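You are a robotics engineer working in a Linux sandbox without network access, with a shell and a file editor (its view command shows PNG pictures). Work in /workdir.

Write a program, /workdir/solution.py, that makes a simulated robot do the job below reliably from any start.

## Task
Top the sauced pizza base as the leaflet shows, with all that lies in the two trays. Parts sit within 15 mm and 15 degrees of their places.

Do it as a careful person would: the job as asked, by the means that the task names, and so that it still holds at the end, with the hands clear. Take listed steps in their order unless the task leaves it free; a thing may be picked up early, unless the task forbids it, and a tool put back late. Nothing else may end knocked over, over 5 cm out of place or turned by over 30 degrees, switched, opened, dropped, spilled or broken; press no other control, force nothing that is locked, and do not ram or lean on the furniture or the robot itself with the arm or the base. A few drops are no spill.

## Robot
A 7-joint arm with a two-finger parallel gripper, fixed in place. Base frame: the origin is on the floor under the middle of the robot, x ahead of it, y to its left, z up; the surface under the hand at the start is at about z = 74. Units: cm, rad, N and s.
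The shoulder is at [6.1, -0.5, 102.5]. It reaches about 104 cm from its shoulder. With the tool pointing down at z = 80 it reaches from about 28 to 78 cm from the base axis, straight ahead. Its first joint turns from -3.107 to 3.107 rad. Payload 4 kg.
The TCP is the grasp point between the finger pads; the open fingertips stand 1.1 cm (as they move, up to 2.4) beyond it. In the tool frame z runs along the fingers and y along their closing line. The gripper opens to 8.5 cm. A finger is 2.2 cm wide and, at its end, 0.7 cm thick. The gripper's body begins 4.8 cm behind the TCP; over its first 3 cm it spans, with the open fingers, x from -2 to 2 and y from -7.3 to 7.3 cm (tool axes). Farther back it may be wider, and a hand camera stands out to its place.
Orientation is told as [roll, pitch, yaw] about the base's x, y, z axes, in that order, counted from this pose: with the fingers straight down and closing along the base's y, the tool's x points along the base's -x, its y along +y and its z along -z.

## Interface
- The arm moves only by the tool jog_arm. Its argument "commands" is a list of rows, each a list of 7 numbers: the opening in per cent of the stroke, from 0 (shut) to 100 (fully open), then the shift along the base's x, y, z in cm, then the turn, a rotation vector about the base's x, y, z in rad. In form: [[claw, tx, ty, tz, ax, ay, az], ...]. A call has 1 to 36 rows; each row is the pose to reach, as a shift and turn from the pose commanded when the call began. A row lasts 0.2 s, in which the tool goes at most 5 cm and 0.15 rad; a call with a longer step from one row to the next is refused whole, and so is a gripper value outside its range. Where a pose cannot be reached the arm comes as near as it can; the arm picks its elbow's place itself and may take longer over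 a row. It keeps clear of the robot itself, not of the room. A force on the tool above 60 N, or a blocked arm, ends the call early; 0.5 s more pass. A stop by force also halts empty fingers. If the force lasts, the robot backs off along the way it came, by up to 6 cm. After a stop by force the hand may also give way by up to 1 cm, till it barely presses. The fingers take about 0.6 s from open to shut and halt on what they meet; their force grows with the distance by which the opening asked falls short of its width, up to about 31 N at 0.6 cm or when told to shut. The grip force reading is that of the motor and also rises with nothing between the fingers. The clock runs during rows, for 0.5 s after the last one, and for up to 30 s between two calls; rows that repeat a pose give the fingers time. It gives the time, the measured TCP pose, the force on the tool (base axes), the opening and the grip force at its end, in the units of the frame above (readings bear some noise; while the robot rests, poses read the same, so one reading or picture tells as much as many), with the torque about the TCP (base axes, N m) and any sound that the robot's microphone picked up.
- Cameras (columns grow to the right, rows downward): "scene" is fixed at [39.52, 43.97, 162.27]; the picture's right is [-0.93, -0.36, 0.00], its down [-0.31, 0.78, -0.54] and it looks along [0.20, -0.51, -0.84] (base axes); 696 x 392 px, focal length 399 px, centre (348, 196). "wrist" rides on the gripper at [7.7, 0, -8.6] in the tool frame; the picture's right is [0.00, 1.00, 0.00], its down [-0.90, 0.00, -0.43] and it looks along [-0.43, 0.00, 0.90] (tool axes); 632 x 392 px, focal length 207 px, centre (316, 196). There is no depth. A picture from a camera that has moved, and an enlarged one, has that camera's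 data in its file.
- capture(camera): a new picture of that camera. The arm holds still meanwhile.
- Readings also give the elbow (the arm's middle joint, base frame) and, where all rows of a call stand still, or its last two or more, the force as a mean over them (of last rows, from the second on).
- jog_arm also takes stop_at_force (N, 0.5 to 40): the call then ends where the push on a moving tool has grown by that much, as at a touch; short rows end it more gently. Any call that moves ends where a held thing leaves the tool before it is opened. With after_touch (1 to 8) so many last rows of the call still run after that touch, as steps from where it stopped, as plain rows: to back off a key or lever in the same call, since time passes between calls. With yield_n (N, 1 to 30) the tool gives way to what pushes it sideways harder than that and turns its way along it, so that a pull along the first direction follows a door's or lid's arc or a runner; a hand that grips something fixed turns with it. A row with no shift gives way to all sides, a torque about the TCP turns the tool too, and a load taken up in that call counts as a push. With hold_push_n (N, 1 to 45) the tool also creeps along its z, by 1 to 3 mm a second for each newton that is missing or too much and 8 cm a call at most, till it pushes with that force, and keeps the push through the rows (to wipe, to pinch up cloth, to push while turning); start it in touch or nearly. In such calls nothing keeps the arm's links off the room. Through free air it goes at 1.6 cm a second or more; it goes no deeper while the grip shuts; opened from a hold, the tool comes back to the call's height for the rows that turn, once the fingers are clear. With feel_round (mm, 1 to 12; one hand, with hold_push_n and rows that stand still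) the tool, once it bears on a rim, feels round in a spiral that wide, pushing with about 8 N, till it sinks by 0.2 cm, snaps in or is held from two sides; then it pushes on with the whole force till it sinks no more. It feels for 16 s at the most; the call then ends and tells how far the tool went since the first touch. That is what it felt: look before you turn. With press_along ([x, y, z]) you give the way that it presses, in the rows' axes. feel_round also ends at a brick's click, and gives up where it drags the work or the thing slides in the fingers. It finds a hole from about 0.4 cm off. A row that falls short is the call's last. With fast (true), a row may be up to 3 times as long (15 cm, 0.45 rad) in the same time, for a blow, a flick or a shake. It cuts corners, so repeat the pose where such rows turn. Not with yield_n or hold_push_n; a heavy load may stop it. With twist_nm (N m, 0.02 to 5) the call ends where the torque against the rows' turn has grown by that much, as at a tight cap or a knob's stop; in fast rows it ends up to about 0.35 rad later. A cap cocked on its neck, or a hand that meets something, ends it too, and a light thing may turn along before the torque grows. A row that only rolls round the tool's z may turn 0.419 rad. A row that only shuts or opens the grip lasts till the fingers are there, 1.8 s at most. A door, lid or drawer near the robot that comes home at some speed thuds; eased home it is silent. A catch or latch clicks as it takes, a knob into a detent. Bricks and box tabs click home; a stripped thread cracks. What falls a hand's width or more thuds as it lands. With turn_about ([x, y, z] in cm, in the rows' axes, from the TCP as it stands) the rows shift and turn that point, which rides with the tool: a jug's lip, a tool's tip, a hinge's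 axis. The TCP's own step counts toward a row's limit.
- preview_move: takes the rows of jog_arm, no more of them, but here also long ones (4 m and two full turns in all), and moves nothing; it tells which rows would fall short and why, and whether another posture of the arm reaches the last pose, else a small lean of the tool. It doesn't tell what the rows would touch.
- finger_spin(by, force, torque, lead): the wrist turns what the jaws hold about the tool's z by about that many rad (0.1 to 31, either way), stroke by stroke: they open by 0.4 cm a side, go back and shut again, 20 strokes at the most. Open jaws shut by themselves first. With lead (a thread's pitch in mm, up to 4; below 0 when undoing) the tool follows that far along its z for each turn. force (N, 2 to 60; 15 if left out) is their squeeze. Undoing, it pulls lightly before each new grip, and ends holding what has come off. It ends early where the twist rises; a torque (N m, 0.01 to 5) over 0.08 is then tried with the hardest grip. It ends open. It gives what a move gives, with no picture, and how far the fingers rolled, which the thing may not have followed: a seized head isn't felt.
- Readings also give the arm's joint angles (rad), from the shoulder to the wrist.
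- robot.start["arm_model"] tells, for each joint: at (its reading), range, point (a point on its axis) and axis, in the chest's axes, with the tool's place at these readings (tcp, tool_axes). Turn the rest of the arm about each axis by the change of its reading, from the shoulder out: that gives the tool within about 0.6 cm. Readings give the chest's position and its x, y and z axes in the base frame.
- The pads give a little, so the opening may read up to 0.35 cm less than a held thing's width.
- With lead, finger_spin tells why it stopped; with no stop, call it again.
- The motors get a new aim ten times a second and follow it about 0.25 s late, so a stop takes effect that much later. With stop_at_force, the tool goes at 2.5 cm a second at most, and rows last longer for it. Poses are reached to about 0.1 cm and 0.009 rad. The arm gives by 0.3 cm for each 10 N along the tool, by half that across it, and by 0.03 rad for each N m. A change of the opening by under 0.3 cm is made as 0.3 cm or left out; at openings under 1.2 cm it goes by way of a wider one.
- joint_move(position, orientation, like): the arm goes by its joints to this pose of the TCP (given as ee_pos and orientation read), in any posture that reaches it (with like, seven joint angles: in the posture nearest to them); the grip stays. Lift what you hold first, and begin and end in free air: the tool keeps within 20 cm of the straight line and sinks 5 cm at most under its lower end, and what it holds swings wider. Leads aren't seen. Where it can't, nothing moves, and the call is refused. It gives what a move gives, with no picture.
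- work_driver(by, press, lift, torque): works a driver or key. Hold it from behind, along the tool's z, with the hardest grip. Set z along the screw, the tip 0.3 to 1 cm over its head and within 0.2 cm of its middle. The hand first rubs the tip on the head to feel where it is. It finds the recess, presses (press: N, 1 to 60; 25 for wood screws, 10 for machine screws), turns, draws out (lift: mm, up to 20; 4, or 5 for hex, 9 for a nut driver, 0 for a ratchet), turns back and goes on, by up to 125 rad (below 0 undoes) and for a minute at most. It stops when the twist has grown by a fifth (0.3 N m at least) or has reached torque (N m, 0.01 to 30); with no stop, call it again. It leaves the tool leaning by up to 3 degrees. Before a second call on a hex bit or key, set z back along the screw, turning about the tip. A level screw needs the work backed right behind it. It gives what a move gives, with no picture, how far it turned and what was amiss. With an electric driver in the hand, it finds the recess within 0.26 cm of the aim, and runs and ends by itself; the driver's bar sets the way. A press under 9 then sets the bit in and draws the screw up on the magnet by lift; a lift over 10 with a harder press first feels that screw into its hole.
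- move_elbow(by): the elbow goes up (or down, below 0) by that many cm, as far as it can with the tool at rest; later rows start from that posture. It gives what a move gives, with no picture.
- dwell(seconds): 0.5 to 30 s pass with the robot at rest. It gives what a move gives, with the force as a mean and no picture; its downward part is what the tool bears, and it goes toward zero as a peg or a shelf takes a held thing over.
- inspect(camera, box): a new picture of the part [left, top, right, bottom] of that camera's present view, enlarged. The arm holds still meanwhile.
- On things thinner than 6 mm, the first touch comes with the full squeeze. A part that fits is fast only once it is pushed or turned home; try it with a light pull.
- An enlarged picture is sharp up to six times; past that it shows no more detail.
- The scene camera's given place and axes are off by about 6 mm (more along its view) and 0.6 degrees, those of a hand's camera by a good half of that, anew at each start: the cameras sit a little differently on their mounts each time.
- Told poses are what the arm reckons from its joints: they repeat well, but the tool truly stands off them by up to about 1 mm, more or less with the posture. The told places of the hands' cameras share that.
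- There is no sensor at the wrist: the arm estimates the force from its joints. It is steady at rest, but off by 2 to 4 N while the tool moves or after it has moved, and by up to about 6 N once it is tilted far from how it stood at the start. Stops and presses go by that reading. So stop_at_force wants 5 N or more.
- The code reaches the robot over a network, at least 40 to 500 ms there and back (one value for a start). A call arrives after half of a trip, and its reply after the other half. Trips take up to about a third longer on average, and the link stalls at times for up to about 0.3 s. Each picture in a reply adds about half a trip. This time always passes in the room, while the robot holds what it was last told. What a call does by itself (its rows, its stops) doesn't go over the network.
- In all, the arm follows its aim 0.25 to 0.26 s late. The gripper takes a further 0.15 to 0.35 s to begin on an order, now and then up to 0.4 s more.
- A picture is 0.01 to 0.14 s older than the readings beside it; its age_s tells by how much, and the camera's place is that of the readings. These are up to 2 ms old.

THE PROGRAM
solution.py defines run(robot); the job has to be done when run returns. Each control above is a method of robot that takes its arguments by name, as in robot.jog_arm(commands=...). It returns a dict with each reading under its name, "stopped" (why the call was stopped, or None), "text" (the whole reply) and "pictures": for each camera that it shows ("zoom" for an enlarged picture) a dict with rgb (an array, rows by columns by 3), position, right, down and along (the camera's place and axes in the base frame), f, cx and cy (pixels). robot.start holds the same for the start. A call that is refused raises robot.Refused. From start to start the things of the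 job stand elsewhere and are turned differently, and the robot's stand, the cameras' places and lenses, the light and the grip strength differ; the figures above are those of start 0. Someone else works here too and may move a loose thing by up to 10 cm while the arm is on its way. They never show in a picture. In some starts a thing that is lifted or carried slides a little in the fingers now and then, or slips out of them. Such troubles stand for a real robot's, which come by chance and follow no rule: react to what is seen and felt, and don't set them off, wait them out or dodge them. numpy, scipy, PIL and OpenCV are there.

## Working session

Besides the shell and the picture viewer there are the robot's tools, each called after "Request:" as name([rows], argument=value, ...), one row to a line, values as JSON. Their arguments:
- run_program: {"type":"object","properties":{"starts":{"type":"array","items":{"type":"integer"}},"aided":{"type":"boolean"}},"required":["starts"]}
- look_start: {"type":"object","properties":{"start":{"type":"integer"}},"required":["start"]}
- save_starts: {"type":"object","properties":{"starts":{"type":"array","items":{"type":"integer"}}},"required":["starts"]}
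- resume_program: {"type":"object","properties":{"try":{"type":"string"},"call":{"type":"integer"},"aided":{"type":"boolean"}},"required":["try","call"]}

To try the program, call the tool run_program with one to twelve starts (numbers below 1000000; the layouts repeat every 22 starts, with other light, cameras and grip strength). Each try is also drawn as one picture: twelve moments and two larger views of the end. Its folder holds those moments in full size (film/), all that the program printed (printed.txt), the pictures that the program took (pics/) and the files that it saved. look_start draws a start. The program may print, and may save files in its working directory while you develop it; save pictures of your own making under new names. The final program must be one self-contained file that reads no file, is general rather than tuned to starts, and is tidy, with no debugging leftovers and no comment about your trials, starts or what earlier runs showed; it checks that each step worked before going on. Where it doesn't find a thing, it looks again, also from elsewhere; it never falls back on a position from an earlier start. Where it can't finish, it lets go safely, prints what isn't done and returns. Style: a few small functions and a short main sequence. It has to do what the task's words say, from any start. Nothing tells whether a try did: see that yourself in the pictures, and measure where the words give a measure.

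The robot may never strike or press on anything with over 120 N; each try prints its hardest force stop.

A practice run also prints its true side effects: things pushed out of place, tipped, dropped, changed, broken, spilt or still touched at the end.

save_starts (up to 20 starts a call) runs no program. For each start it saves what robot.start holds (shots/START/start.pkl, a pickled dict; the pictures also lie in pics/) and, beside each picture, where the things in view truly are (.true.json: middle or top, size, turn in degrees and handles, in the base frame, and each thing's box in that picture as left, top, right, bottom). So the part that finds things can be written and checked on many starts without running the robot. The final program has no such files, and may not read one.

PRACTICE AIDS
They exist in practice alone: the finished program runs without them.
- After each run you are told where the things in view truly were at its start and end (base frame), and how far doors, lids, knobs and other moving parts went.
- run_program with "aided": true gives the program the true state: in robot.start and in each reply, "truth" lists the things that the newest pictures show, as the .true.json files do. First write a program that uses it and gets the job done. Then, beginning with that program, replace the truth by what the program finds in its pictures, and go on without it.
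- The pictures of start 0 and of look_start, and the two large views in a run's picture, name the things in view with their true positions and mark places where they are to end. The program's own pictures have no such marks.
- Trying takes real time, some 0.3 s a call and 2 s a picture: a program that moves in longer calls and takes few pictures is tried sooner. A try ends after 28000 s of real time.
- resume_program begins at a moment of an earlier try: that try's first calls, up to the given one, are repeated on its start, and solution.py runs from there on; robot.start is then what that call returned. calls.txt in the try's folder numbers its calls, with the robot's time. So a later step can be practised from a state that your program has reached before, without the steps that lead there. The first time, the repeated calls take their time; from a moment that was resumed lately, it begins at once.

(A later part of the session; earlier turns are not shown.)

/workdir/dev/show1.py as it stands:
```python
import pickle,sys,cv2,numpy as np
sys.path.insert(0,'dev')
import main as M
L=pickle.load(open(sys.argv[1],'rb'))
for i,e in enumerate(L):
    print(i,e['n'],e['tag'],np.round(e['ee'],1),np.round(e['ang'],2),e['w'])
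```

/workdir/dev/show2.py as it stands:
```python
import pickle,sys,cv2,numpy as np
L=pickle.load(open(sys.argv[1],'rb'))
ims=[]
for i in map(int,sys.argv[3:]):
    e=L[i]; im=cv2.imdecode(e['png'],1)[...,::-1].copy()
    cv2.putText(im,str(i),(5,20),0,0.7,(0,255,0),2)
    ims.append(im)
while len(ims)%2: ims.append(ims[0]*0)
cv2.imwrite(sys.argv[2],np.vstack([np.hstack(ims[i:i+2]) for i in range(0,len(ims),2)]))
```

Request:
run_program(starts=[3,5,6,7], aided=true)

```text
start 3: the program ran to its end; ended at 520 s after 312 calls; force stops 0; side effects: pz olive broken; picture: runs/013_start3/film.png
truly, at the start (base frame, cm): thick tomato slice middle [49.6, 38.2, 76.3], turned -90.0 degrees; thick tomato slice middle [49.6, 46.8, 76.3], turned -67.0 degrees; thick tomato slice middle [58.0, 38.2, 76.3], turned -44.0 degrees; thick tomato slice middle [58.0, 46.8, 76.3], turned -21.0 degrees; thick tomato slice middle [66.4, 38.2, 76.3], turned 2.0 degrees; mozzarella slice middle [50.0, -4.1, 76.4], turned -90.0 degrees; mozzarella slice middle [50.0, -10.5, 76.4], turned -90.0 degrees; mozzarella slice middle [50.0, -16.9, 76.4], turned -90.0 degrees; mozzarella slice middle [58.0, -4.1, 76.4], turned -90.0 degrees; mozzarella slice middle [58.0, -10.5, 76.4], turned -90.0 degrees; sausage ball middle [58.0, -16.9, 77.1], turned -90.0 degrees; sausage ball middle [66.0, -4.1, 77.1], turned -20.0 degrees; sausage ball middle [66.0, -10.5, 77.1], turned 50.0 degrees; sausage ball middle [66.0, -16.9, 77.1], turned 120.0 degrees; olive half middle [66.4, 46.8, 76.4], turned -90.0 degrees; topping tray middle [58.0, -10.5, 76.0], turned -90.0 degrees
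truly, at the end (base frame, cm): thick tomato slice middle [50.8, 16.1, 77.0], turned -132.0 degrees; thick tomato slice middle [58.1, 23.3, 77.0], turned -54.0 degrees; thick tomato slice middle [57.6, 9.2, 77.0], turned 9.0 degrees; thick tomato slice middle [65.2, 16.2, 77.0], turned -83.0 degrees; thick tomato slice middle [58.1, 16.1, 77.0], turned 15.0 degrees; mozzarella slice middle [58.1, 16.1, 78.1], turned -100.0 degrees; mozzarella slice middle [65.2, 16.2, 78.1], turned -117.0 degrees; mozzarella slice middle [58.1, 9.0, 78.1], turned -28.0 degrees; mozzarella slice middle [58.1, 23.2, 78.1], turned -57.0 degrees; mozzarella slice middle [50.8, 16.1, 78.1], turned -118.0 degrees; sausage ball middle [52.5, 10.5, 77.8], turned -170.0 degrees; sausage ball middle [63.7, 21.8, 77.8], turned -122.0 degrees; sausage ball middle [52.4, 21.8, 77.8], turned 56.0 degrees; sausage ball middle [63.7, 10.5, 77.8], turned 150.0 degrees; olive half middle [58.6, 16.0, 79.3], turned -128.0 degrees; sauced pizza base middle [58.0, 16.0, 76.5], turned -90.0 degrees
The pizza is topped.

start 5: the program ran to its end; ended at 568 s after 301 calls; force stops 0; side effects: none; picture: runs/013_start5/film.png
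truly, at the start (base frame, cm): thick tomato slice middle [49.6, 33.2, 76.3], turned -90.0 degrees; thick tomato slice middle [49.6, 41.8, 76.3], turned -67.0 degrees; thick tomato slice middle [58.0, 33.2, 76.3], turned -44.0 degrees; thick tomato slice middle [58.0, 41.8, 76.3], turned -21.0 degrees; thick tomato slice middle [66.4, 33.2, 76.3], turned 2.0 degrees; mozzarella slice middle [50.0, -9.1, 76.4], turned -90.0 degrees; mozzarella slice middle [50.0, -15.5, 76.4], turned -90.0 degrees; mozzarella slice middle [50.0, -21.9, 76.4], turned -90.0 degrees; mozzarella slice middle [58.0, -9.1, 76.4], turned -90.0 degrees; mozzarella slice middle [58.0, -15.5, 76.4], turned -90.0 degrees; sausage ball middle [58.0, -21.9, 77.1], turned -90.0 degrees; sausage ball middle [66.0, -9.1, 77.1], turned -20.0 degrees; sausage ball middle [66.0, -15.5, 77.1], turned 50.0 degrees; sausage ball middle [66.0, -21.9, 77.1], turned 120.0 degrees; olive half middle [66.4, 41.8, 76.4], turned -90.0 degrees; sauced pizza base middle [58.0, 11.0, 76.5], turned -90.0 degrees
truly, at the end (base frame, cm): thick tomato slice middle [51.0, 11.1, 77.0], turned -128.0 degrees; thick tomato slice middle [58.2, 18.2, 77.0], turned -30.0 degrees; thick tomato slice middle [57.9, 3.9, 77.0], turned 12.0 degrees; thick tomato slice middle [65.4, 11.0, 77.0], turned -99.0 degrees; thick tomato slice middle [58.2, 11.0, 77.0], turned 8.0 degrees; mozzarella slice middle [58.2, 11.0, 78.1], turned -104.0 degrees; mozzarella slice middle [65.3, 11.0, 78.1], turned -71.0 degrees; mozzarella slice middle [58.2, 3.8, 78.1], turned -144.0 degrees; mozzarella slice middle [58.3, 18.1, 78.1], turned -50.0 degrees; mozzarella slice middle [51.0, 10.9, 78.1], turned -7.0 degrees; sausage ball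 middle [52.5, 5.4, 77.8], turned -165.0 degrees; sausage ball middle [63.8, 16.6, 77.8], turned -99.0 degrees; sausage ball middle [52.6, 16.7, 77.8], turned 67.0 degrees; sausage ball middle [63.8, 5.3, 77.8], turned -176.0 degrees; olive half middle [58.2, 10.9, 79.3], turned -146.0 degrees; sauced pizza base middle [58.0, 11.0, 76.5], turned -90.0 degrees
The pizza is topped.

start 6: the program ran to its end; ended at 632 s after 383 calls; force stops 0; side effects: none; picture: runs/013_start6/film.png
truly, at the start (base frame, cm): thick tomato slice middle [49.6, 18.2, 76.3], turned -90.0 degrees; thick tomato slice middle [49.6, 26.8, 76.3], turned -67.0 degrees; thick tomato slice middle [58.0, 18.2, 76.3], turned -44.0 degrees; thick tomato slice middle [58.0, 26.8, 76.3], turned -21.0 degrees; thick tomato slice middle [66.4, 18.2, 76.3], turned 2.0 degrees; mozzarella slice middle [50.0, -24.1, 76.4], turned -90.0 degrees; mozzarella slice middle [50.0, -30.5, 76.4], turned -90.0 degrees; mozzarella slice middle [50.0, -36.9, 76.4], turned -90.0 degrees; mozzarella slice middle [58.0, -24.1, 76.4], turned -90.0 degrees; mozzarella slice middle [58.0, -30.5, 76.4], turned -90.0 degrees; sausage ball middle [58.0, -36.9, 77.1], turned -90.0 degrees; sausage ball middle [66.0, -24.1, 77.1], turned -20.0 degrees; sausage ball middle [66.0, -30.5, 77.1], turned 50.0 degrees; sausage ball middle [66.0, -36.9, 77.1], turned 120.0 degrees; olive half middle [66.4, 26.8, 76.4], turned -90.0 degrees; sauced pizza base middle [58.0, -4.0, 76.5], turned -90.0 degrees
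truly, at the end (base frame, cm): thick tomato slice middle [50.9, -4.0, 77.0], turned -133.0 degrees; thick tomato slice middle [58.0, 3.2, 77.0], turned -39.0 degrees; thick tomato slice middle [57.9, -11.2, 77.0], turned -4.0 degrees; thick tomato slice middle [65.3, -3.9, 77.0], turned -68.0 degrees; thick tomato slice middle [58.1, -4.0, 77.0], turned 10.0 degrees; mozzarella slice middle [58.1, -4.1, 78.1], turned 2.0 degrees; mozzarella slice middle [65.3, -4.1, 78.1], turned -56.0 degrees; mozzarella slice middle [58.1, -11.3, 78.1], turned -139.0 degrees; mozzarella slice middle [58.1, 3.2, 78.1], turned -126.0 degrees; mozzarella slice middle [50.9, -4.1, 78.1], turned -61.0 degrees; sausage ball middle [52.5, -9.7, 77.8], turned -99.0 degrees; sausage ball middle [63.7, 1.7, 77.8], turned -44.0 degrees; sausage ball middle [52.5, 1.8, 77.8], turned 82.0 degrees; sausage ball middle [63.7, -9.4, 77.8], turned -153.0 degrees; olive half middle [66.4, 26.8, 76.4], turned -90.0 degrees; topping tray middle [58.0, 22.5, 76.0], turned -90.0 degrees
Not done: a olive half could not be put in its place

start 7: the program ran to its end; ended at 362 s after 223 calls; force stops 0; side effects: pz curd broken; picture: runs/013_start7/film.png
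truly, at the start (base frame, cm): thick tomato slice middle [49.6, 23.2, 76.3], turned -90.0 degrees; thick tomato slice middle [49.6, 31.8, 76.3], turned -67.0 degrees; thick tomato slice middle [58.0, 23.2, 76.3], turned -44.0 degrees; thick tomato slice middle [58.0, 31.8, 76.3], turned -21.0 degrees; thick tomato slice middle [66.4, 23.2, 76.3], turned 2.0 degrees; mozzarella slice middle [50.0, -19.1, 76.4], turned -90.0 degrees; mozzarella slice middle [50.0, -25.5, 76.4], turned -90.0 degrees; mozzarella slice middle [50.0, -31.9, 76.4], turned -90.0 degrees; mozzarella slice middle [58.0, -19.1, 76.4], turned -90.0 degrees; mozzarella slice middle [58.0, -25.5, 76.4], turned -90.0 degrees; sausage ball middle [58.0, -31.9, 77.1], turned -90.0 degrees; sausage ball middle [66.0, -19.1, 77.1], turned -20.0 degrees; sausage ball middle [66.0, -25.5, 77.1], turned 50.0 degrees; sausage ball middle [66.0, -31.9, 77.1], turned 120.0 degrees; olive half middle [66.4, 31.8, 76.4], turned -90.0 degrees; topping tray middle [58.0, 27.5, 76.0], turned -90.0 degrees
truly, at the end (base frame, cm): thick tomato slice middle [50.9, 1.0, 77.0], turned -129.0 degrees; thick tomato slice middle [58.3, 8.1, 77.0], turned -25.0 degrees; thick tomato slice middle [58.4, 1.0, 77.0], turned 4.0 degrees; mozzarella slice middle [51.0, -17.9, 76.4], turned -95.0 degrees; mozzarella slice middle [50.0, -25.5, 76.4], turned -90.0 degrees; mozzarella slice middle [50.0, -31.9, 76.4], turned -90.0 degrees; mozzarella slice middle [58.2, 8.3, 78.1], turned -90.0 degrees; mozzarella slice middle [58.0, -25.5, 76.4], turned -90.0 degrees; sausage ball middle [58.0, -31.9, 77.1], turned -90.0 degrees; sausage ball middle [66.0, -19.1, 77.1], turned -20.0 degrees; sausage ball middle [66.0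, -25.5, 77.1], turned 50.0 degrees; sausage ball middle [66.0, -31.9, 77.1], turned 120.0 degrees; topping tray middle [58.0, -25.5, 76.0], turned -90.0 degrees; sauced pizza base middle [58.0, 1.0, 76.5], turned -90.0 degrees; small pizza screen middle [58.0, 1.0, 75.6], turned -90.0 degrees; topping board middle [58.0, 1.0, 74.7], turned -90.0 degrees
Not done: a mozzarella slice could not be put in its place
```

```bash
cd /workdir; cat runs/013_start3/trace.txt; echo; cat runs/013_start7/trace.txt
```

```text
find_bench#3 [57.52 16.44] z 74.30 turn 0.003
calibrate#13 [ 0.28 -0.01  0.  ] [-0.2   0.26 -0.05] z 75.17
approach#20 tom [58.04 38.28 76.17] -> [58.05 38.29 75.17] yaw 217 lean 0 true [-0.05 -0.09  0.63] tilt 0
   stop#21 stopped in row 18: the force on the tool changed by as much as [57.98, 38.26, 77.62] w 6.32 0.4 F [-2.1, -2.5, 1.5]
feel_tray#21 z 75.87
approach#29 tom [58.01 38.26 76.87] -> [58.04 38.31 75.87] yaw 217 lean 0 true [-0.04 -0.11 -0.07] tilt 0
   stop#32 stopped in row 1: the held thing left the tool; the commanded  [58.03, 38.25, 78.17] w 4.77 1.5 F [-1.0, -0.2, 0.6]
   grip#33 4.77/1.5 > 4.72/1.3
holds#35 4.72 1.2 true [-0.04 -0.01 -0.07] tilt 0
holds#37 4.72 1.3 true [ 0.05 -0.04 -0.07] tilt 0
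is_seated#42 True tom base [58.16 16.12] true [-0.58  0.28 -0.07] tilt 0 t=83
approach#47 tom [66.4  38.11 76.87] -> [66.45 38.29 75.87] yaw 213 lean 5 true [-0.05 -0.09 -0.07] tilt 0
   grip#51 4.72/2.6 > 4.67/1.5
holds#53 4.67 0.5 true [-0.05 -0.09 -0.07] tilt 0
holds#55 4.72 1.3 true [ 0.04 -0.02 -0.07] tilt 0
is_seated#60 True tom base [58.13 16.15] true [-0.03 -0.05 -0.07] tilt 0 t=109
approach#65 tom [49.61 38.25 76.87] -> [49.66 38.29 75.87] yaw 222 lean 0 true [-0.06 -0.09 -0.07] tilt 0
   grip#69 4.77/1.8 > 4.77/1.2
holds#71 4.72 1.4 true [-0.06 -0.09 -0.17] tilt 0
holds#73 4.72 0.8 true [-0.13 -0.03 -0.07] tilt 0
is_seated#78 True tom base [58.13 16.17] true [-0.13  0.05 -0.07] tilt 0 t=135
approach#83 tom [58.01 46.82 76.87] -> [58.03 46.9  75.87] yaw 262 lean 2 true [-0.03 -0.1  -0.07] tilt 0
   grip#87 4.67/2.5 > 4.64/2.0
holds#89 4.64 1.5 true [-0.03 -0.1  -0.17] tilt 0
   stop#90 stopped in row 10: the held thing left the tool; the commanded [61.55, 32.03, 81.69] w 4.56 0.0 F [-0.9, -0.7, 0.2]
holds#91 EMPTY 4.56 0.0 true [-0.85  4.57 -3.57] tilt 0
is_seated#99 False tom base [58.11 16.12] true [-7.21 -0.04 -0.07] tilt 0 t=166
approach#106 tom [60.71 36.51 76.87] -> [60.78 36.63 75.87] yaw 224 lean 0 true [-0.08 -0.03 -0.07] tilt 0
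   grip#110 4.72/1.3 > 4.72/1.1
holds#112 4.72 1.5 true [-0.08 -0.03 -0.17] tilt 0
holds#114 4.72 1.1 true [-0.11 -0.04 -0.17] tilt 0
is_seated#119 True tom base [58.19 16.17] true [-0.19  0.01 -0.07] tilt 0 t=195
approach#124 tom [49.65 46.84 76.87] -> [49.59 46.92 75.87] yaw 257 lean 0 true [ 0.01 -0.12 -0.07] tilt 0
   grip#128 4.77/2.6 > 4.72/1.3
holds#130 4.67 1.0 true [ 0.01 -0.12 -0.07] tilt 0
holds#132 4.67 1.2 true [ 0.03 -0.07 -0.07] tilt 0
is_seated#137 True tom base [58.17 16.14] true [-0.05 -0.04 -0.07] tilt 0 t=224
approach#142 moz [58.05 -4.   77.07] -> [58.03 -3.95 75.87] yaw 236 lean 0 true [-0.03 -0.15 -0.07] tilt 0
   grip#146 3.33/5.5 > 3.33/5.6
holds#147 3.33 5.8 
holds#148 3.33 5.9 
is_seated#154 True moz base [58.16 16.16] true [-0.04 -0.16 -0.07] tilt 0 t=254
approach#159 moz [50.06 -3.98 77.07] -> [50.03 -3.96 75.87] yaw 236 lean 0 true [-0.03 -0.14 -0.07] tilt 0
   grip#163 3.33/7.8 > 3.33/7.3
holds#164 3.33 7.8 
holds#165 3.33 7.6 
is_seated#171 True moz base [58.16 16.13] true [-0.06 -0.03 -0.07] tilt 0 t=281
approach#176 moz [ 58.03 -10.44  77.07] -> [ 58.07 -10.36  75.87] yaw 209 lean 0 true [-0.07 -0.14 -0.07] tilt 0
   grip#180 3.28/8.1 > 3.28/7.2
holds#181 3.28 7.6 
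holds#182 3.28 7.9 
is_seated#188 True moz base [58.17 16.14] true [-0.17 -0.02 -0.07] tilt 0 t=308
approach#193 moz [ 50.07 -10.42  77.07] -> [ 50.08 -10.38  75.87] yaw 207 lean 0 true [-0.08 -0.12 -0.07] tilt 0
   grip#197 3.28/6.6 > 3.28/6.0
holds#198 3.28 6.8 
holds#199 3.28 6.1 
is_seated#205 True moz base [58.14 16.16] true [-0.14  0.02 -0.07] tilt 0 t=336
approach#210 moz [ 50.   -16.84  77.07] -> [ 50.07 -16.77  75.87] yaw 210 lean 0 true [-0.07 -0.13 -0.07] tilt 0
   grip#214 3.28/8.7 > 3.28/8.0
holds#215 3.28 7.2 
holds#216 3.28 7.5 
is_seated#222 True moz base [58.17 16.14] true [-0.09  0.06 -0.07] tilt 0 t=366
approach#227 sau [66.07 -4.25 77.52] -> [66.01 -4.03 75.87] yaw 237 lean 0 true [-0.01 -0.07 -0.07] tilt 0
   grip#231 2.85/11.6 > 2.85/11.2
holds#232 2.85 11.4 
holds#233 2.85 10.8 
is_seated#239 True sau base [58.18 16.18] true [-0.12 -0.05 -0.07] tilt 0 t=396
approach#244 sau [ 66.1  -10.75  77.52] -> [ 66.02 -10.41  75.87] yaw 221 lean 0 true [-0.02 -0.09 -0.07] tilt 0
   grip#248 2.85/10.8 > 2.85/11.0
holds#249 2.85 11.3 
holds#250 2.85 10.7 
is_seated#256 True sau base [58.16 16.17] true [-0.09 -0.01 -0.07] tilt 0 t=426
approach#261 sau [ 66.15 -17.39  77.52] -> [ 66.08 -16.8   75.87] yaw 195 lean 0 true [-0.08 -0.1  -0.07] tilt 0
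   grip#265 2.85/11.9 > 2.85/12.1
holds#266 2.85 11.9 
holds#267 2.85 12.0 
is_seated#273 True sau base [58.18 16.18] true [-0.15 -0.04 -0.07] tilt 0 t=455
approach#282 sau [ 58.04 -16.8   77.52] -> [ 58.04 -16.79  75.87] yaw 213 lean 0 true [-0.04 -0.11 -0.07] tilt 0
   grip#286 2.80/8.7 > 2.80/8.4
holds#287 2.8 9.2 
holds#288 2.8 9.4 
is_seated#294 True sau base [58.21 16.16] true [-0.07  0.01 -0.07] tilt 0 t=492
approach#299 oli [66.38 45.96 76.02] -> [66.26 46.84 75.52] yaw 218 lean 14 true [ 0.14 -0.04  0.28] tilt 0
   grip#303 2.59/2.3 > 1.52/11.0
   stop#304 stopped in row 1: the held thing left the tool; the commanded  [66.18, 46.82, 78.41] w 1.52 10.5 F [-0.4, 0.9, 1.6]
holds#304 1.52 10.5 
holds#305 1.52 11.3 
holds#306 1.52 10.4 
is_seated#312 True oli base [58.16 16.16] true [ 0.44 -0.16 -0.07] tilt 0 t=520

find_bench#3 [57.88  1.07] z 74.30 turn -0.002
calibrate#13 [-0.08  0.17  0.  ] [-0.13  0.27 -0.34] z 75.59
approach#20 tom [58.02 23.14 76.59] -> [58.06 23.17 75.59] yaw 204 lean 0 true [-0.06  0.03  0.21] tilt 0
   stop#21 stopped in row 20: the force on the tool changed by as much as [58.09, 23.03, 77.58] w 6.33 0.7 F [-0.9, 0.2, 1.1]
feel_tray#21 z 75.83
approach#26 tom [58.03 23.12 76.83] -> None yaw 205 lean 0 true [ 2.37 -1.82 -1.03] tilt 0
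approach#34 tom [60.42 21.18 76.83] -> [60.45 21.31 75.83] yaw 232 lean 0 true [-0.05 -0.01 -0.03] tilt 0
   grip#38 4.68/1.4 > 4.68/1.5
holds#40 4.68 1.1 true [-0.05  0.09 -0.03] tilt 0
holds#42 4.68 0.7 true [-0.07 -0.07 -0.13] tilt 0
is_seated#47 True tom base [58.21  1.02] true [-0.5   0.08 -0.03] tilt 0 t=91
approach#52 tom [66.43 23.06 76.83] -> [66.47 23.17 75.83] yaw 221 lean 0 true [-0.07  0.03 -0.03] tilt 0
   stop#55 stopped in row 1: the held thing left the tool; the commanded  [66.45, 23.21, 77.92] w 4.68 0.7 F [-0.6, 0.7, 0.4]
   grip#56 4.68/0.7 > 4.73/0.5
   stop#57 stopped in row 1: the held thing left the tool; the commanded  [66.44, 23.2, 78.11] w 4.73 0.8 F [-0.1, -0.1, -1.1]
holds#58 4.73 0.8 true [0.06 0.   0.18] tilt 0
holds#60 4.73 0.2 true [0.03 0.03 0.17] tilt 0
holds#62 4.73 0.8 true [ 0.09 -0.02  0.27] tilt 0
is_seated#67 True tom base [58.17  0.98] true [ 0.23  0.02 -0.03] tilt 0 t=120
approach#72 tom [49.61 23.1  76.83] -> [49.7  23.13 75.83] yaw 218 lean 0 true [-0.1   0.07 -0.03] tilt 0
   grip#76 4.73/1.3 > 4.73/1.1
holds#78 4.73 0.8 true [-0.1  -0.03 -0.13] tilt 0
holds#80 4.73 1.0 true [-0.07 -0.   -0.13] tilt 0
is_seated#85 True tom base [58.22  0.99] true [-0.12 -0.01 -0.03] tilt 0 t=145
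approach#90 tom [58.05 31.6  76.83] -> [58.06 31.77 75.83] yaw 212 lean 0 true [-0.06  0.03 -0.03] tilt 0
   grip#94 4.65/2.0 > 4.65/1.6
holds#96 4.65 0.8 true [-0.06 -0.07 -0.03] tilt 0
holds#98 4.65 1.8 true [-0.12  0.03 -0.03] tilt 0
is_seated#103 True tom base [58.24  1.04] true [-0.14 -0.02 -0.03] tilt 0 t=173
approach#108 tom [49.66 31.68 76.83] -> [49.66 31.77 75.83] yaw 227 lean 0 true [-0.06  0.03 -0.03] tilt 0
   grip#112 4.65/1.2 > 4.65/1.1
holds#114 4.65 1.1 true [-0.06 -0.07 -0.03] tilt 0
holds#116 4.65 1.6 true [ 0.04 -0.04 -0.13] tilt 0
is_seated#121 True tom base [58.21  1.03] true [ 0.07 -0.13 -0.03] tilt 0 t=201
approach#126 moz [ 58.09 -19.12  77.03] -> [ 58.05 -19.16  75.83] yaw 90 lean 0 true [-0.05  0.06 -0.03] tilt 0
   grip#130 3.28/7.6 > 3.28/7.9
holds#131 3.28 8.0 
holds#132 3.28 7.3 
is_seated#138 True moz base [58.23  1.02] true [-0.05  0.08 -0.03] tilt 0 t=230
approach#143 moz [ 50.1  -19.15  77.03] -> [ 50.07 -19.14  75.83] yaw 97 lean 0 true [-0.07  0.04 -0.03] tilt 0
   stop#146 stopped in row 1: the held thing left the tool; the commanded  [50.07, -19.12, 78.55] w 3.44 2.3 F [-1.1, 1.0, 1.6]
   grip#147 3.44/2.3 > 3.08/0.0
holds#148 EMPTY 3.08 0.0 
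approach#157 moz [ 50.27 -19.03  77.03] -> [ 50.26 -19.18  75.83] yaw 127 lean 0 true [-0.16  0.08 -0.03] tilt 0
   grip#161 3.08/0.2 > 3.08/0.0
holds#162 EMPTY 3.08 0.0 
approach#171 moz [ 50.33 -18.99  77.03] -> [ 50.31 -19.13  75.83] yaw 127 lean 0 true [-0.21  0.13 -0.03] tilt 0
   grip#175 3.08/0.2 > 3.08/0.3
holds#176 EMPTY 3.08 0.5 
approach#185 moz [ 51.16 -17.88  77.03] -> None yaw 99 lean 0 true [-0.16 -0.02 -1.23] tilt 0
approach#194 moz [ 51.12 -17.9   77.03] -> None yaw 99 lean 0 true [-0.12 -0.   -1.23] tilt 0
approach#203 moz [ 51.13 -17.89  77.03] -> None yaw 99 lean 0 true [-0.13 -0.01 -1.23] tilt 0
approach#212 moz [ 51.15 -17.87  77.03] -> None yaw 99 lean 0 true [-0.15 -0.03 -1.23] tilt 0
approach#221 moz [ 51.13 -17.91  77.03] -> None yaw 99 lean 0 true [-0.13  0.01 -1.23] tilt 0
```

```bash
cd /workdir && cat runs/013_start6/trace.txt; echo; cat runs/013_start5/trace.txt
```

```text
find_bench#3 [57.87 -4.06] z 75.80 turn 0.004
calibrate#13 [-0.22 -0.04  0.  ] [-0.25  0.47 -0.  ] z 76.38
approach#20 tom [57.99 18.18 77.38] -> [57.98 18.16 76.38] yaw 230 lean 0 true [ 0.02  0.04 -0.58] tilt 0
   stop#21 stopped in row 25: the force on the tool changed by as much as [57.99, 18.16, 77.61] w 6.32 0.2 F [0.9, -0.2, 1.0]
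feel_tray#21 z 75.86
approach#29 tom [57.99 18.18 76.86] -> [57.98 18.17 75.86] yaw 230 lean 0 true [ 0.02  0.03 -0.06] tilt 0
   grip#33 4.76/1.8 > 4.76/1.1
holds#35 4.76 1.0 true [ 0.02  0.03 -0.06] tilt 0
holds#37 4.76 1.3 true [ 0.1   0.06 -0.06] tilt 0
is_seated#42 True tom base [58.08 -4.02] true [-0.21  0.02 -0.06] tilt 0 t=90
approach#47 tom [66.36 18.1  76.86] -> [66.37 18.19 75.86] yaw 217 lean 0 true [ 0.03  0.01 -0.06] tilt 0
   grip#51 4.44/20.1 > 4.73/1.0
holds#53 4.73 1.2 true [0.03 0.11 0.04] tilt 0
holds#55 4.73 1.6 true [0.02 0.02 0.04] tilt 0
is_seated#60 True tom base [58.07 -4.08] true [ 0.03  0.08 -0.06] tilt 0 t=118
approach#65 tom [49.56 18.12 76.86] -> [49.57 18.16 75.86] yaw 223 lean 0 true [ 0.03  0.04 -0.06] tilt 0
   grip#69 4.76/1.5 > 4.76/1.6
holds#71 4.76 1.1 true [ 0.03  0.04 -0.06] tilt 0
holds#73 4.76 1.0 true [ 0.03  0.01 -0.06] tilt 0
is_seated#78 True tom base [58.06 -4.07] true [ 0.04  0.1  -0.06] tilt 0 t=144
approach#83 tom [57.99 26.68 76.86] -> [57.99 26.75 75.86] yaw 228 lean 0 true [ 0.01  0.05 -0.06] tilt 0
   grip#87 4.47/22.8 > 4.81/0.7
   stop#88 stopped in row 1: the held thing left the tool; the commanded  [58.02, 26.72, 78.28] w 4.81 0.6 F [-0.1, 0.4, 1.8]
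holds#89 4.81 0.6 true [0.08 0.08 0.01] tilt 0
holds#91 4.81 0.1 true [0.01 0.05 0.04] tilt 0
holds#93 4.81 1.0 true [0.04 0.04 0.04] tilt 0
is_seated#98 True tom base [58.03 -4.03] true [ 0.07  0.1  -0.06] tilt 0 t=174
approach#103 tom [49.54 26.74 76.86] -> [49.59 26.75 75.86] yaw 242 lean 0 true [ 0.01  0.05 -0.06] tilt 0
   grip#107 4.73/1.3 > 4.73/1.4
holds#109 4.73 1.1 true [ 0.01  0.05 -0.16] tilt 0
holds#111 4.73 1.4 true [ 0.1   0.03 -0.16] tilt 0
is_seated#116 True tom base [58.11 -4.02] true [-0.08  0.02 -0.06] tilt 0 t=204
approach#121 moz [ 58.   -24.13  77.06] -> [ 57.99 -24.08  75.86] yaw 126 lean 0 true [ 0.01 -0.02 -0.06] tilt 0
   grip#125 3.31/7.3 > 3.31/7.5
holds#126 3.31 7.2 
holds#127 3.31 7.5 
is_seated#133 True moz base [58.11 -4.02] true [ 0.01  0.02 -0.06] tilt 0 t=232
approach#138 moz [ 50.   -24.11  77.06] -> [ 50.02 -24.08  75.86] yaw 132 lean 0 true [-0.02 -0.02 -0.06] tilt 0
   grip#142 3.31/7.3 > 3.31/7.5
holds#143 3.31 7.5 
holds#144 3.31 7.2 
is_seated#150 True moz base [58.12 -4.04] true [-0.02 -0.06 -0.06] tilt 0 t=259
approach#155 moz [ 58.   -30.58  77.06] -> [ 58.01 -30.47  75.86] yaw 150 lean 0 true [-0.01 -0.03 -0.06] tilt 0
   grip#159 3.31/7.0 > 3.31/7.1
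holds#160 3.31 6.9 
holds#161 3.31 6.3 
is_seated#167 True moz base [58.1  -4.04] true [ 0.   -0.03 -0.06] tilt 0 t=285
approach#172 moz [ 49.97 -30.57  77.06] -> [ 50.02 -30.48  75.86] yaw 146 lean 0 true [-0.02 -0.02 -0.06] tilt 0
   grip#176 3.36/6.1 > 3.36/6.5
holds#177 3.36 6.5 
holds#178 3.36 6.5 
is_seated#184 True moz base [58.08 -4.04] true [ 0.02 -0.09 -0.06] tilt 0 t=312
approach#189 moz [ 49.94 -37.    77.06] -> [ 50.02 -36.87  75.86] yaw 141 lean 0 true [-0.02 -0.03 -0.06] tilt 0
   grip#193 3.31/5.9 > 3.31/6.2
holds#194 3.31 6.6 
holds#195 3.31 5.9 
is_seated#201 True moz base [58.1  -4.02] true [-0.03 -0.08 -0.06] tilt 0 t=341
approach#206 sau [ 66.03 -24.43  77.51] -> [ 65.93 -24.08  75.86] yaw 159 lean 0 true [ 0.07 -0.02 -0.06] tilt 0
   grip#210 2.87/10.0 > 2.87/9.9
holds#211 2.87 9.9 
holds#212 2.87 10.0 
is_seated#218 True sau base [58.1 -4. ] true [-0.04  0.02 -0.06] tilt 0 t=368
approach#223 sau [ 66.07 -31.01  77.51] -> [ 65.97 -30.53  75.86] yaw 193 lean 0 true [ 0.03  0.03 -0.06] tilt 0
   grip#227 2.93/10.4 > 2.93/9.4
holds#228 2.93 9.6 
holds#229 2.93 9.8 
is_seated#235 True sau base [58.11 -4.  ] true [ 0.07  0.17 -0.06] tilt 0 t=400
approach#240 sau [ 65.83 -35.07  77.51] -> [ 66.01 -36.88  75.86] yaw 139 lean 2 true [-0.01 -0.02 -0.06] tilt 0
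   grip#244 2.81/7.1 > 2.81/7.7
holds#245 2.81 7.5 
holds#246 2.81 7.1 
is_seated#252 True sau base [58.13 -4.02] true [-0.11  0.25 -0.06] tilt 0 t=429
approach#261 sau [ 58.   -36.86  77.51] -> [ 58.02 -36.92  75.86] yaw 145 lean 0 true [-0.02  0.02 -0.06] tilt 0
   grip#265 2.75/9.1 > 2.81/8.9
holds#266 2.75 9.2 
holds#267 2.75 9.4 
is_seated#273 True sau base [58.1  -4.02] true [ 0.03 -0.   -0.06] tilt 0 t=466
approach#278 oli [66.33 26.02 76.01] -> [66.35 26.75 77.11] yaw 244 lean 0 true [ 0.05  0.05 -1.31] tilt 0
   grip#282 1.68/0.1 > 1.68/0.1
holds#283 EMPTY 1.68 0.1 
approach#292 oli [66.24 26.02 76.01] -> [66.34 26.75 77.13] yaw 244 lean 0 true [ 0.06  0.05 -1.33] tilt 0
   grip#296 1.68/0.0 > 1.68/0.0
holds#297 EMPTY 1.68 0.1 
approach#306 oli [66.3  26.02 76.01] -> [66.36 26.77 77.14] yaw 244 lean 0 true [ 0.04  0.03 -1.34] tilt 0
   grip#310 1.68/0.2 > 1.68/0.1
holds#311 EMPTY 1.68 0.0 
approach#320 oli [66.26 26.02 76.01] -> [66.36 26.77 77.22] yaw 244 lean 0 true [ 0.04  0.03 -1.42] tilt 0
   grip#324 1.68/0.1 > 1.68/0.0
holds#325 EMPTY 1.68 0.0 
approach#334 oli [66.27 26.04 76.01] -> [66.35 26.76 77.15] yaw 244 lean 0 true [ 0.05  0.04 -1.35] tilt 0
   grip#338 1.68/0.0 > 1.68/0.1
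holds#339 EMPTY 1.68 0.2 
approach#348 oli [66.29 26.08 76.01] -> [66.35 26.75 77.12] yaw 244 lean 0 true [ 0.05  0.05 -1.32] tilt 0
   grip#352 1.68/0.2 > 1.68/0.0
holds#353 EMPTY 1.68 0.0 
approach#362 oli [66.56 27.98 76.01] -> [66.41 26.93 77.4 ] yaw 244 lean 0 true [-0.01 -0.13 -1.6 ] tilt 0
   grip#366 1.68/0.1 > 1.68/0.0
holds#367 EMPTY 1.68 0.1 
approach#376 oli [66.34 26.06 76.01] -> [66.36 26.8  77.18] yaw 244 lean 0 true [ 0.04  0.   -1.38] tilt 0
   grip#380 1.68/0.0 > 1.68/0.0
holds#381 EMPTY 1.68 0.1 

find_bench#3 [57.92 11.15] z 75.05 turn -0.000
calibrate#13 [-0.05 -0.07  0.  ] [-0.2   0.25 -0.18] z 75.87
approach#20 tom [58.   33.15 76.87] -> [58.02 33.19 75.87] yaw 213 lean 0 true [-0.02  0.01 -0.07] tilt 0
   stop#21 stopped in row 22: the force on the tool changed by as much as [57.97, 33.11, 77.62] w 6.32 0.4 F [-1.5, 1.8, 3.1]
feel_tray#21 z 75.87
approach#29 tom [58.03 33.11 76.87] -> [58.01 33.19 75.87] yaw 213 lean 0 true [-0.01  0.01 -0.07] tilt 0
   grip#33 4.76/1.3 > 4.76/1.6
holds#35 4.76 1.0 true [-0.01  0.01 -0.07] tilt 0
holds#37 4.76 1.4 true [-0.02  0.05 -0.07] tilt 0
is_seated#42 True tom base [58.14 10.96] true [-0.24  0.14 -0.07] tilt 0 t=93
approach#47 tom [66.38 33.04 76.87] -> [66.41 33.21 75.87] yaw 219 lean 0 true [-0.01 -0.01 -0.07] tilt 0
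   grip#51 4.49/23.0 > 4.79/1.0
   stop#52 stopped in row 1: the held thing left the tool; the commanded  [66.41, 33.17, 78.33] w 4.79 1.2 F [-1.1, 2.0, -1.1]
holds#53 4.79 1.2 true [0.09 0.03 0.06] tilt 0
holds#55 4.79 1.2 true [0.09 0.09 0.03] tilt 0
holds#57 4.79 1.2 true [0.06 0.04 0.03] tilt 0
is_seated#62 True tom base [58.15 10.98] true [ 0.05  0.02 -0.07] tilt 0 t=124
approach#67 tom [49.64 33.11 76.87] -> [49.61 33.18 75.87] yaw 218 lean 0 true [-0.01  0.02 -0.07] tilt 0
   grip#71 4.76/1.9 > 4.76/1.1
holds#73 4.76 1.2 true [-0.01  0.02 -0.17] tilt 0
holds#75 4.76 0.7 true [-0.05 -0.08 -0.17] tilt 0
is_seated#80 True tom base [58.14 10.97] true [ 0.06  0.12 -0.07] tilt 0 t=154
approach#85 tom [58.02 41.69 76.87] -> [57.99 41.81 75.87] yaw 259 lean 0 true [ 0.01 -0.01 -0.07] tilt 0
   grip#89 4.56/25.3 > 4.76/1.1
   stop#90 stopped in row 1: the held thing left the tool; the commanded  [57.98, 41.8, 78.33] w 4.76 1.0 F [-0.9, 0.9, 0.6]
holds#91 4.76 1.0 true [ 0.02  0.   -0.04] tilt 0
holds#93 4.76 1.5 true [ 0.11 -0.01  0.03] tilt 0
holds#95 4.76 0.6 true [0.06 0.03 0.03] tilt 0
is_seated#100 True tom base [58.21 10.98] true [-0.01  0.02 -0.07] tilt 0 t=189
approach#105 tom [49.66 41.66 76.87] -> [49.58 41.79 75.87] yaw 234 lean 0 true [ 0.02  0.01 -0.07] tilt 0
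   stop#108 stopped in row 1: the held thing left the tool; the commanded  [49.58, 41.8, 78.09] w 4.76 1.2 F [-0.2, 0.0, 0.9]
   grip#109 4.76/1.2 > 4.73/1.0
holds#111 4.73 1.6 true [0.02 0.01 0.03] tilt 0
holds#113 4.73 1.3 true [-0.01  0.02 -0.07] tilt 0
is_seated#118 True tom base [58.21 10.98] true [-0.01  0.02 -0.07] tilt 0 t=222
approach#123 moz [58.05 -9.13 77.07] -> [58.04 -9.06 75.87] yaw 231 lean 0 true [-0.04 -0.04 -0.07] tilt 0
   grip#127 3.32/7.2 > 3.32/8.1
holds#128 3.32 7.6 
holds#129 3.32 7.3 
is_seated#135 True moz base [58.21 10.99] true [ 0.09 -0.09 -0.07] tilt 0 t=255
approach#140 moz [50.08 -9.15 77.07] -> [50.03 -9.07 75.87] yaw 239 lean 0 true [-0.03 -0.03 -0.07] tilt 0
   grip#144 3.32/6.8 > 3.32/7.2
holds#145 3.32 6.8 
holds#146 3.32 6.9 
is_seated#152 True moz base [58.19 10.99] true [ 0.01  0.01 -0.07] tilt 0 t=287
approach#157 moz [ 58.04 -15.55  77.07] -> None yaw 184 lean 0 true [ 0.56  7.35 -1.27] tilt 0
approach#166 moz [58.58 -8.27 77.07] -> [58.58 -8.27 75.87] yaw 92 lean 0 true [ 0.02  0.07 -0.07] tilt 0
   grip#170 3.32/8.5 > 3.32/8.2
holds#171 3.32 8.1 
holds#172 3.32 8.1 
is_seated#178 True moz base [58.16 11.01] true [ 0.04 -0.11 -0.07] tilt 0 t=334
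approach#183 moz [ 50.02 -15.54  77.07] -> [ 50.07 -15.49  75.87] yaw 161 lean 0 true [-0.07 -0.01 -0.07] tilt 0
   grip#187 3.32/6.8 > 3.32/6.7
holds#188 3.32 6.2 
holds#189 3.32 6.4 
is_seated#195 True moz base [58.2 11. ] true [-0.1   0.   -0.07] tilt 0 t=365
approach#200 moz [ 50.04 -22.02  77.07] -> [ 50.09 -21.91  75.87] yaw 144 lean 0 true [-0.09  0.01 -0.07] tilt 0
   grip#204 3.37/7.1 > 3.37/6.7
holds#205 3.37 6.5 
holds#206 3.37 6.6 
is_seated#212 True moz base [58.2 11. ] true [ 0.01 -0.   -0.07] tilt 0 t=397
approach#217 sau [66.06 -9.35 77.52] -> [66.03 -9.12 75.87] yaw 212 lean 0 true [-0.03  0.02 -0.07] tilt 0
   grip#221 2.81/8.2 > 2.81/8.7
holds#222 2.81 8.5 
holds#223 2.81 8.3 
is_seated#229 True sau base [58.22 10.99] true [-0.08 -0.04 -0.07] tilt 0 t=429
approach#234 sau [ 66.11 -15.96  77.52] -> [ 66.02 -15.51  75.87] yaw 206 lean 0 true [-0.02  0.01 -0.07] tilt 0
   grip#238 2.81/12.1 > 2.81/10.8
holds#239 2.81 11.1 
holds#240 2.81 11.2 
is_seated#246 True sau base [58.24 11.03] true [ 0.02  0.01 -0.07] tilt 0 t=462
approach#251 sau [ 65.87 -20.02  77.52] -> [ 66.04 -21.89  75.87] yaw 160 lean 0 true [-0.04 -0.01 -0.07] tilt 0
   grip#255 2.87/11.9 > 2.87/11.4
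holds#256 2.87 11.9 
holds#257 2.87 11.2 
is_seated#263 True sau base [58.2 11. ] true [-0.06 -0.04 -0.07] tilt 0 t=494
approach#272 sau [ 58.05 -21.9   77.52] -> [ 58.03 -21.88  75.87] yaw 208 lean 0 true [-0.03 -0.02 -0.07] tilt 0
   grip#276 2.84/9.9 > 2.84/9.7
holds#277 2.84 9.7 
holds#278 2.84 10.0 
is_seated#284 True sau base [58.18 11.01] true [-0.02  0.04 -0.07] tilt 0 t=538
approach#289 oli [66.34 40.94 76.02] -> [66.35 41.84 75.87] yaw 235 lean 7 true [ 0.05 -0.04 -0.07] tilt 0
   grip#293 1.92/4.9 > 1.92/4.9
holds#294 1.92 5.3 
holds#295 1.92 4.0 
is_seated#301 True oli base [58.18 11.01] true [ 0.02 -0.11 -0.07] tilt 0 t=567
```

```bash
cd /workdir && sed -n 140,150p runs/013_start7/calls.txt; python dev/show1.py runs/013_start7/log.pkl | sed -n 38,70p; python dev/show1.py runs/013_start6/log.pkl | tail -28 | head -8;  python dev/show1.py runs/013_start3/log.pkl | tail -6
```

```text
140 234.0 s capture
141 237.1 s jog_arm
142 238.7 s jog_arm
143 238.7 s capture
144 239.6 s jog_arm
145 241.5 s jog_arm
146 243.5 s jog_arm
147 245.5 s dwell
148 247.3 s jog_arm
149 248.4 s jog_arm
150 249.6 s jog_arm
37 121 look_down/is_seated [54.2  1.  95.8] [0.   0.   3.14] 6.0
38 123 approach/g [ 52.  -16.9  83.3] [0.  0.  2.8] 4.8
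39 126 approach/g [ 58.1 -19.1  79.9] [0.   0.   1.57] 4.8
40 133 put/fill [58.2  8.2 81.9] [0.   0.   1.57] 3.05
41 138 look_down/is_seated [54.2  1.  95.8] [0.   0.   3.14] 4.5
42 140 approach/g [ 44.1 -16.6  83.3] [0.   0.   2.74] 4.8
43 143 approach/g [ 50.  -19.1  79.9] [0.   0.   1.69] 4.8
44 152 look_down/find_loose [53.9  1.1 95.8] [0.   0.   3.14] 4.5
45 154 approach/g [ 44.3 -16.5  83.3] [0.   0.   2.74] 4.8
46 157 approach/g [ 50.1 -19.2  79.9] [0.   0.   2.22] 4.8
47 166 look_down/find_loose [53.9  1.1 95.8] [0.   0.   3.14] 4.5
48 168 approach/g [ 44.3 -16.5  83.3] [0.   0.   2.74] 4.8
49 171 approach/g [ 50.2 -19.1  79.9] [0.   0.   2.22] 4.8
50 180 look_down/find_loose [53.9  1.1 95.8] [0.   0.   3.14] 4.5
51 182 approach/g [ 45.1 -15.5  83.3] [0.   0.   2.77] 4.8
52 185 approach/g [ 51.1 -18.   79.9] [0.   0.   1.72] 4.8
53 189 look_down/find_loose [53.9  1.1 95.8] [0.   0.   3.14] 4.8
54 191 approach/g [ 45.1 -15.5  83.3] [0.   0.   2.77] 4.8
55 194 approach/g [ 51.  -18.   79.9] [0.   0.   1.72] 4.8
56 198 look_down/find_loose [53.9  1.1 95.8] [0.   0.   3.14] 4.8
57 200 approach/g [ 45.1 -15.5  83.3] [0.   0.   2.77] 4.8
58 203 approach/g [ 51.  -18.   79.9] [0.   0.   1.72] 4.8
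59 207 look_down/find_loose [53.9  1.1 95.8] [0.   0.   3.14] 4.8
60 209 approach/g [ 45.1 -15.5  83.3] [0.   0.   2.77] 4.8
61 212 approach/g [ 51.1 -18.   79.9] [0.   0.   1.72] 4.8
62 216 look_down/find_loose [53.9  1.1 95.8] [0.   0.   3.14] 4.8
63 218 approach/g [ 45.1 -15.6  83.3] [0.   0.   2.77] 4.8
64 221 approach/g [ 51.  -18.   79.9] [0.   0.   1.72] 4.8
69 256 look_down/find_loose [ 54.  -28.1  97.9] [0.   0.   3.14] 4.0
70 258 approach/g [ 52.7 -33.1  83.4] [0.   0.   2.53] 4.3
71 261 approach/g [ 58.  -36.9  81.4] [0.   0.   2.53] 4.3
72 268 put/fill [52.5 -9.7 83.1] [0.   0.   2.36] 2.45
73 273 look_down/is_seated [54.1 -4.  95.9] [0.   0.   3.14] 4.0
74 275 approach/g [60.4 23.4 83.4] [0.   0.   3.55] 3.46
75 278 approach/g [66.3 26.8 80.2] [0.   0.   4.26] 3.46
76 287 look_down/find_loose [53.9 -4.1 95.9] [0.   0.   3.14] 3.16
79 289 put/fill [52.5 10.5 83.1] [0.   0.   2.36] 2.45
80 294 look_down/is_seated [54.2 16.2 95.9] [0.   0.   3.14] 4.0
81 296 approach/g [61.2 42.  83.4] [0.  0.  3.8] 3.46
82 299 approach/g [66.3 46.8 80.4] [0.   0.24 3.81] 3.46
83 307 put/fill [58.2 16.2 82.9] [0.   0.24 3.14] 1.7
84 312 look_down/is_seated [54.2 16.2 95.9] [0.   0.   3.14] 3.16
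```

```bash
cd /workdir && python dev/show2.py runs/013_start7/log.pkl /tmp/a.png 42 43 49 52 && python dev/show2.py runs/013_start6/log.pkl /tmp/b.png 74 75 && python dev/show2.py runs/013_start3/log.pkl /tmp/c.png 81 82 && python -c "
import cv2,numpy as np
cv2.imwrite('/tmp/a.png',np.vstack([cv2.imread('/tmp/%s.png'%c) for c in 'abc']))"
```

```text
(no output)
```

View /tmp/a.png

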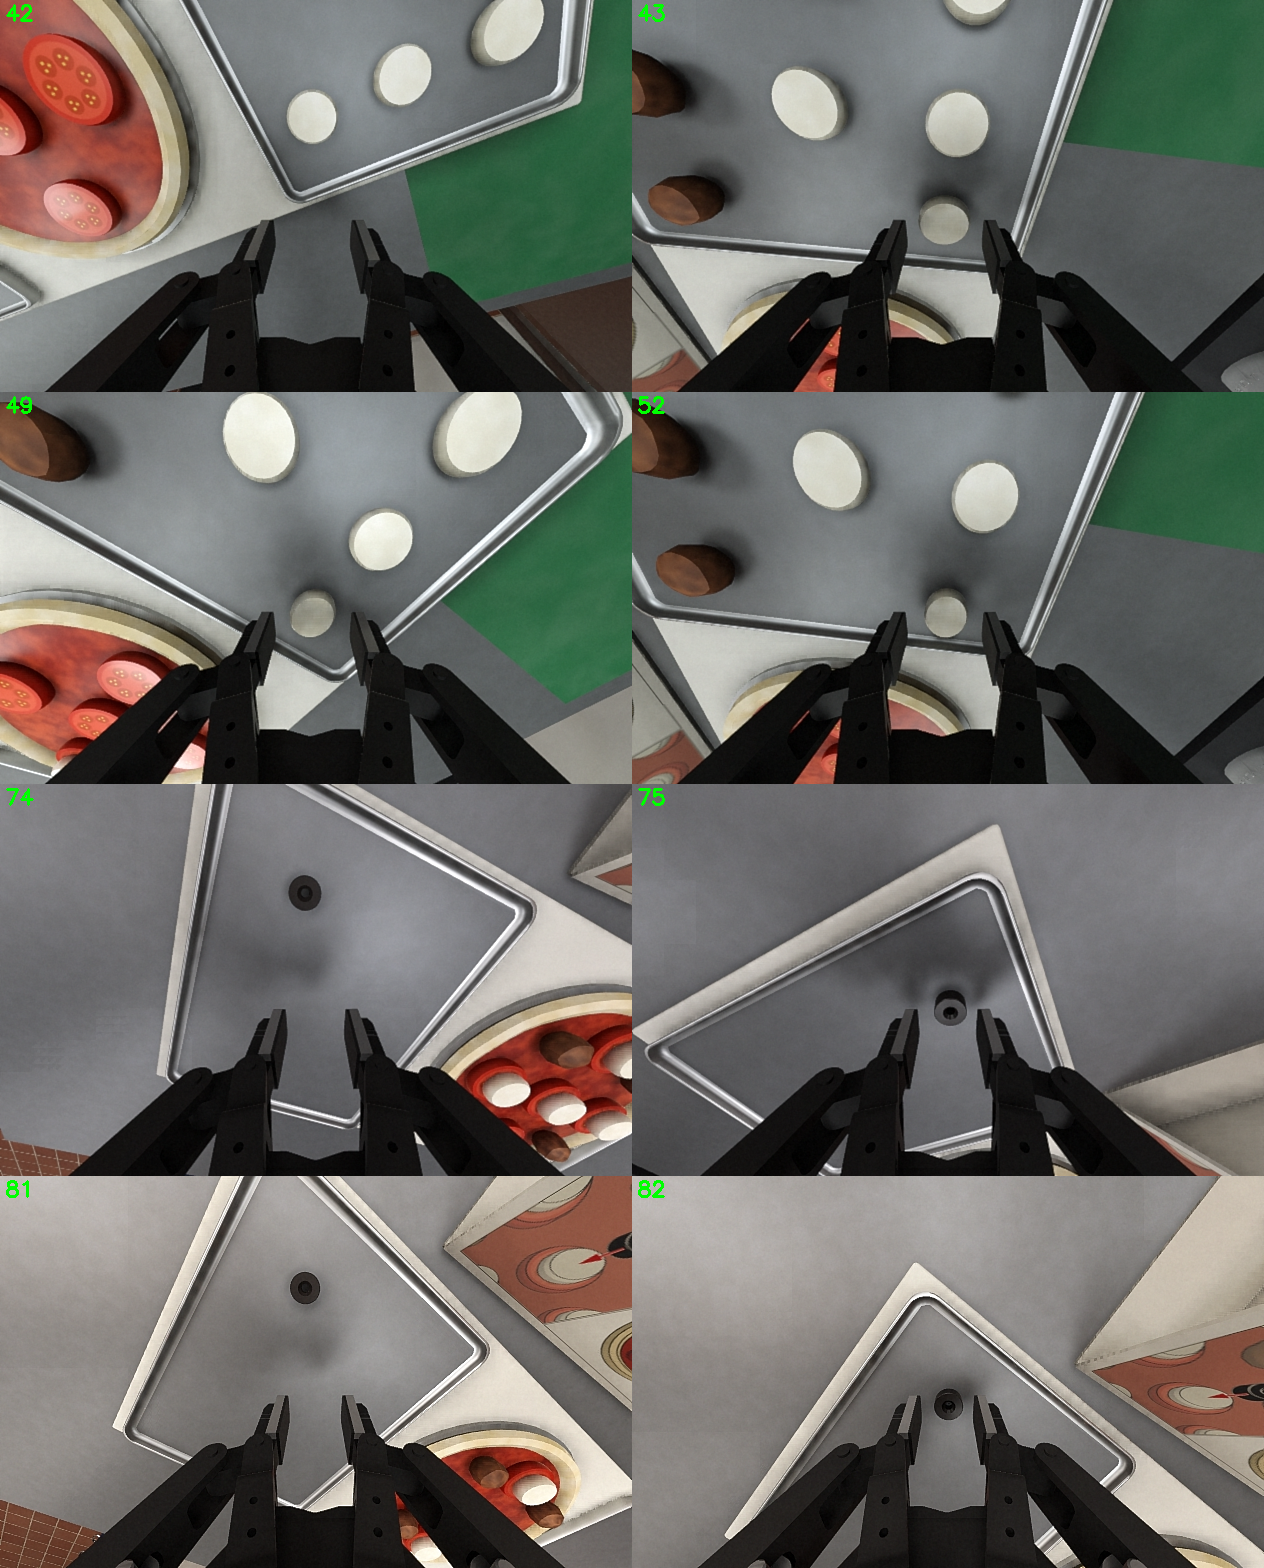

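```bash
cd /workdir && cat > solution.py <<'EOF'
def run(robot):
    print(robot.start['text'])
    r=robot.jog_arm(commands=[[100*3.05/8.5,0,0,0,0,0,0]]); print(r['text'])
    for i in range(3):
        r=robot.dwell(seconds=0.5); print(r['time_s'],r['gripper_width'],r['grasp_force'],r['ee_pos'])
EOF
```

```text
(no output)
```

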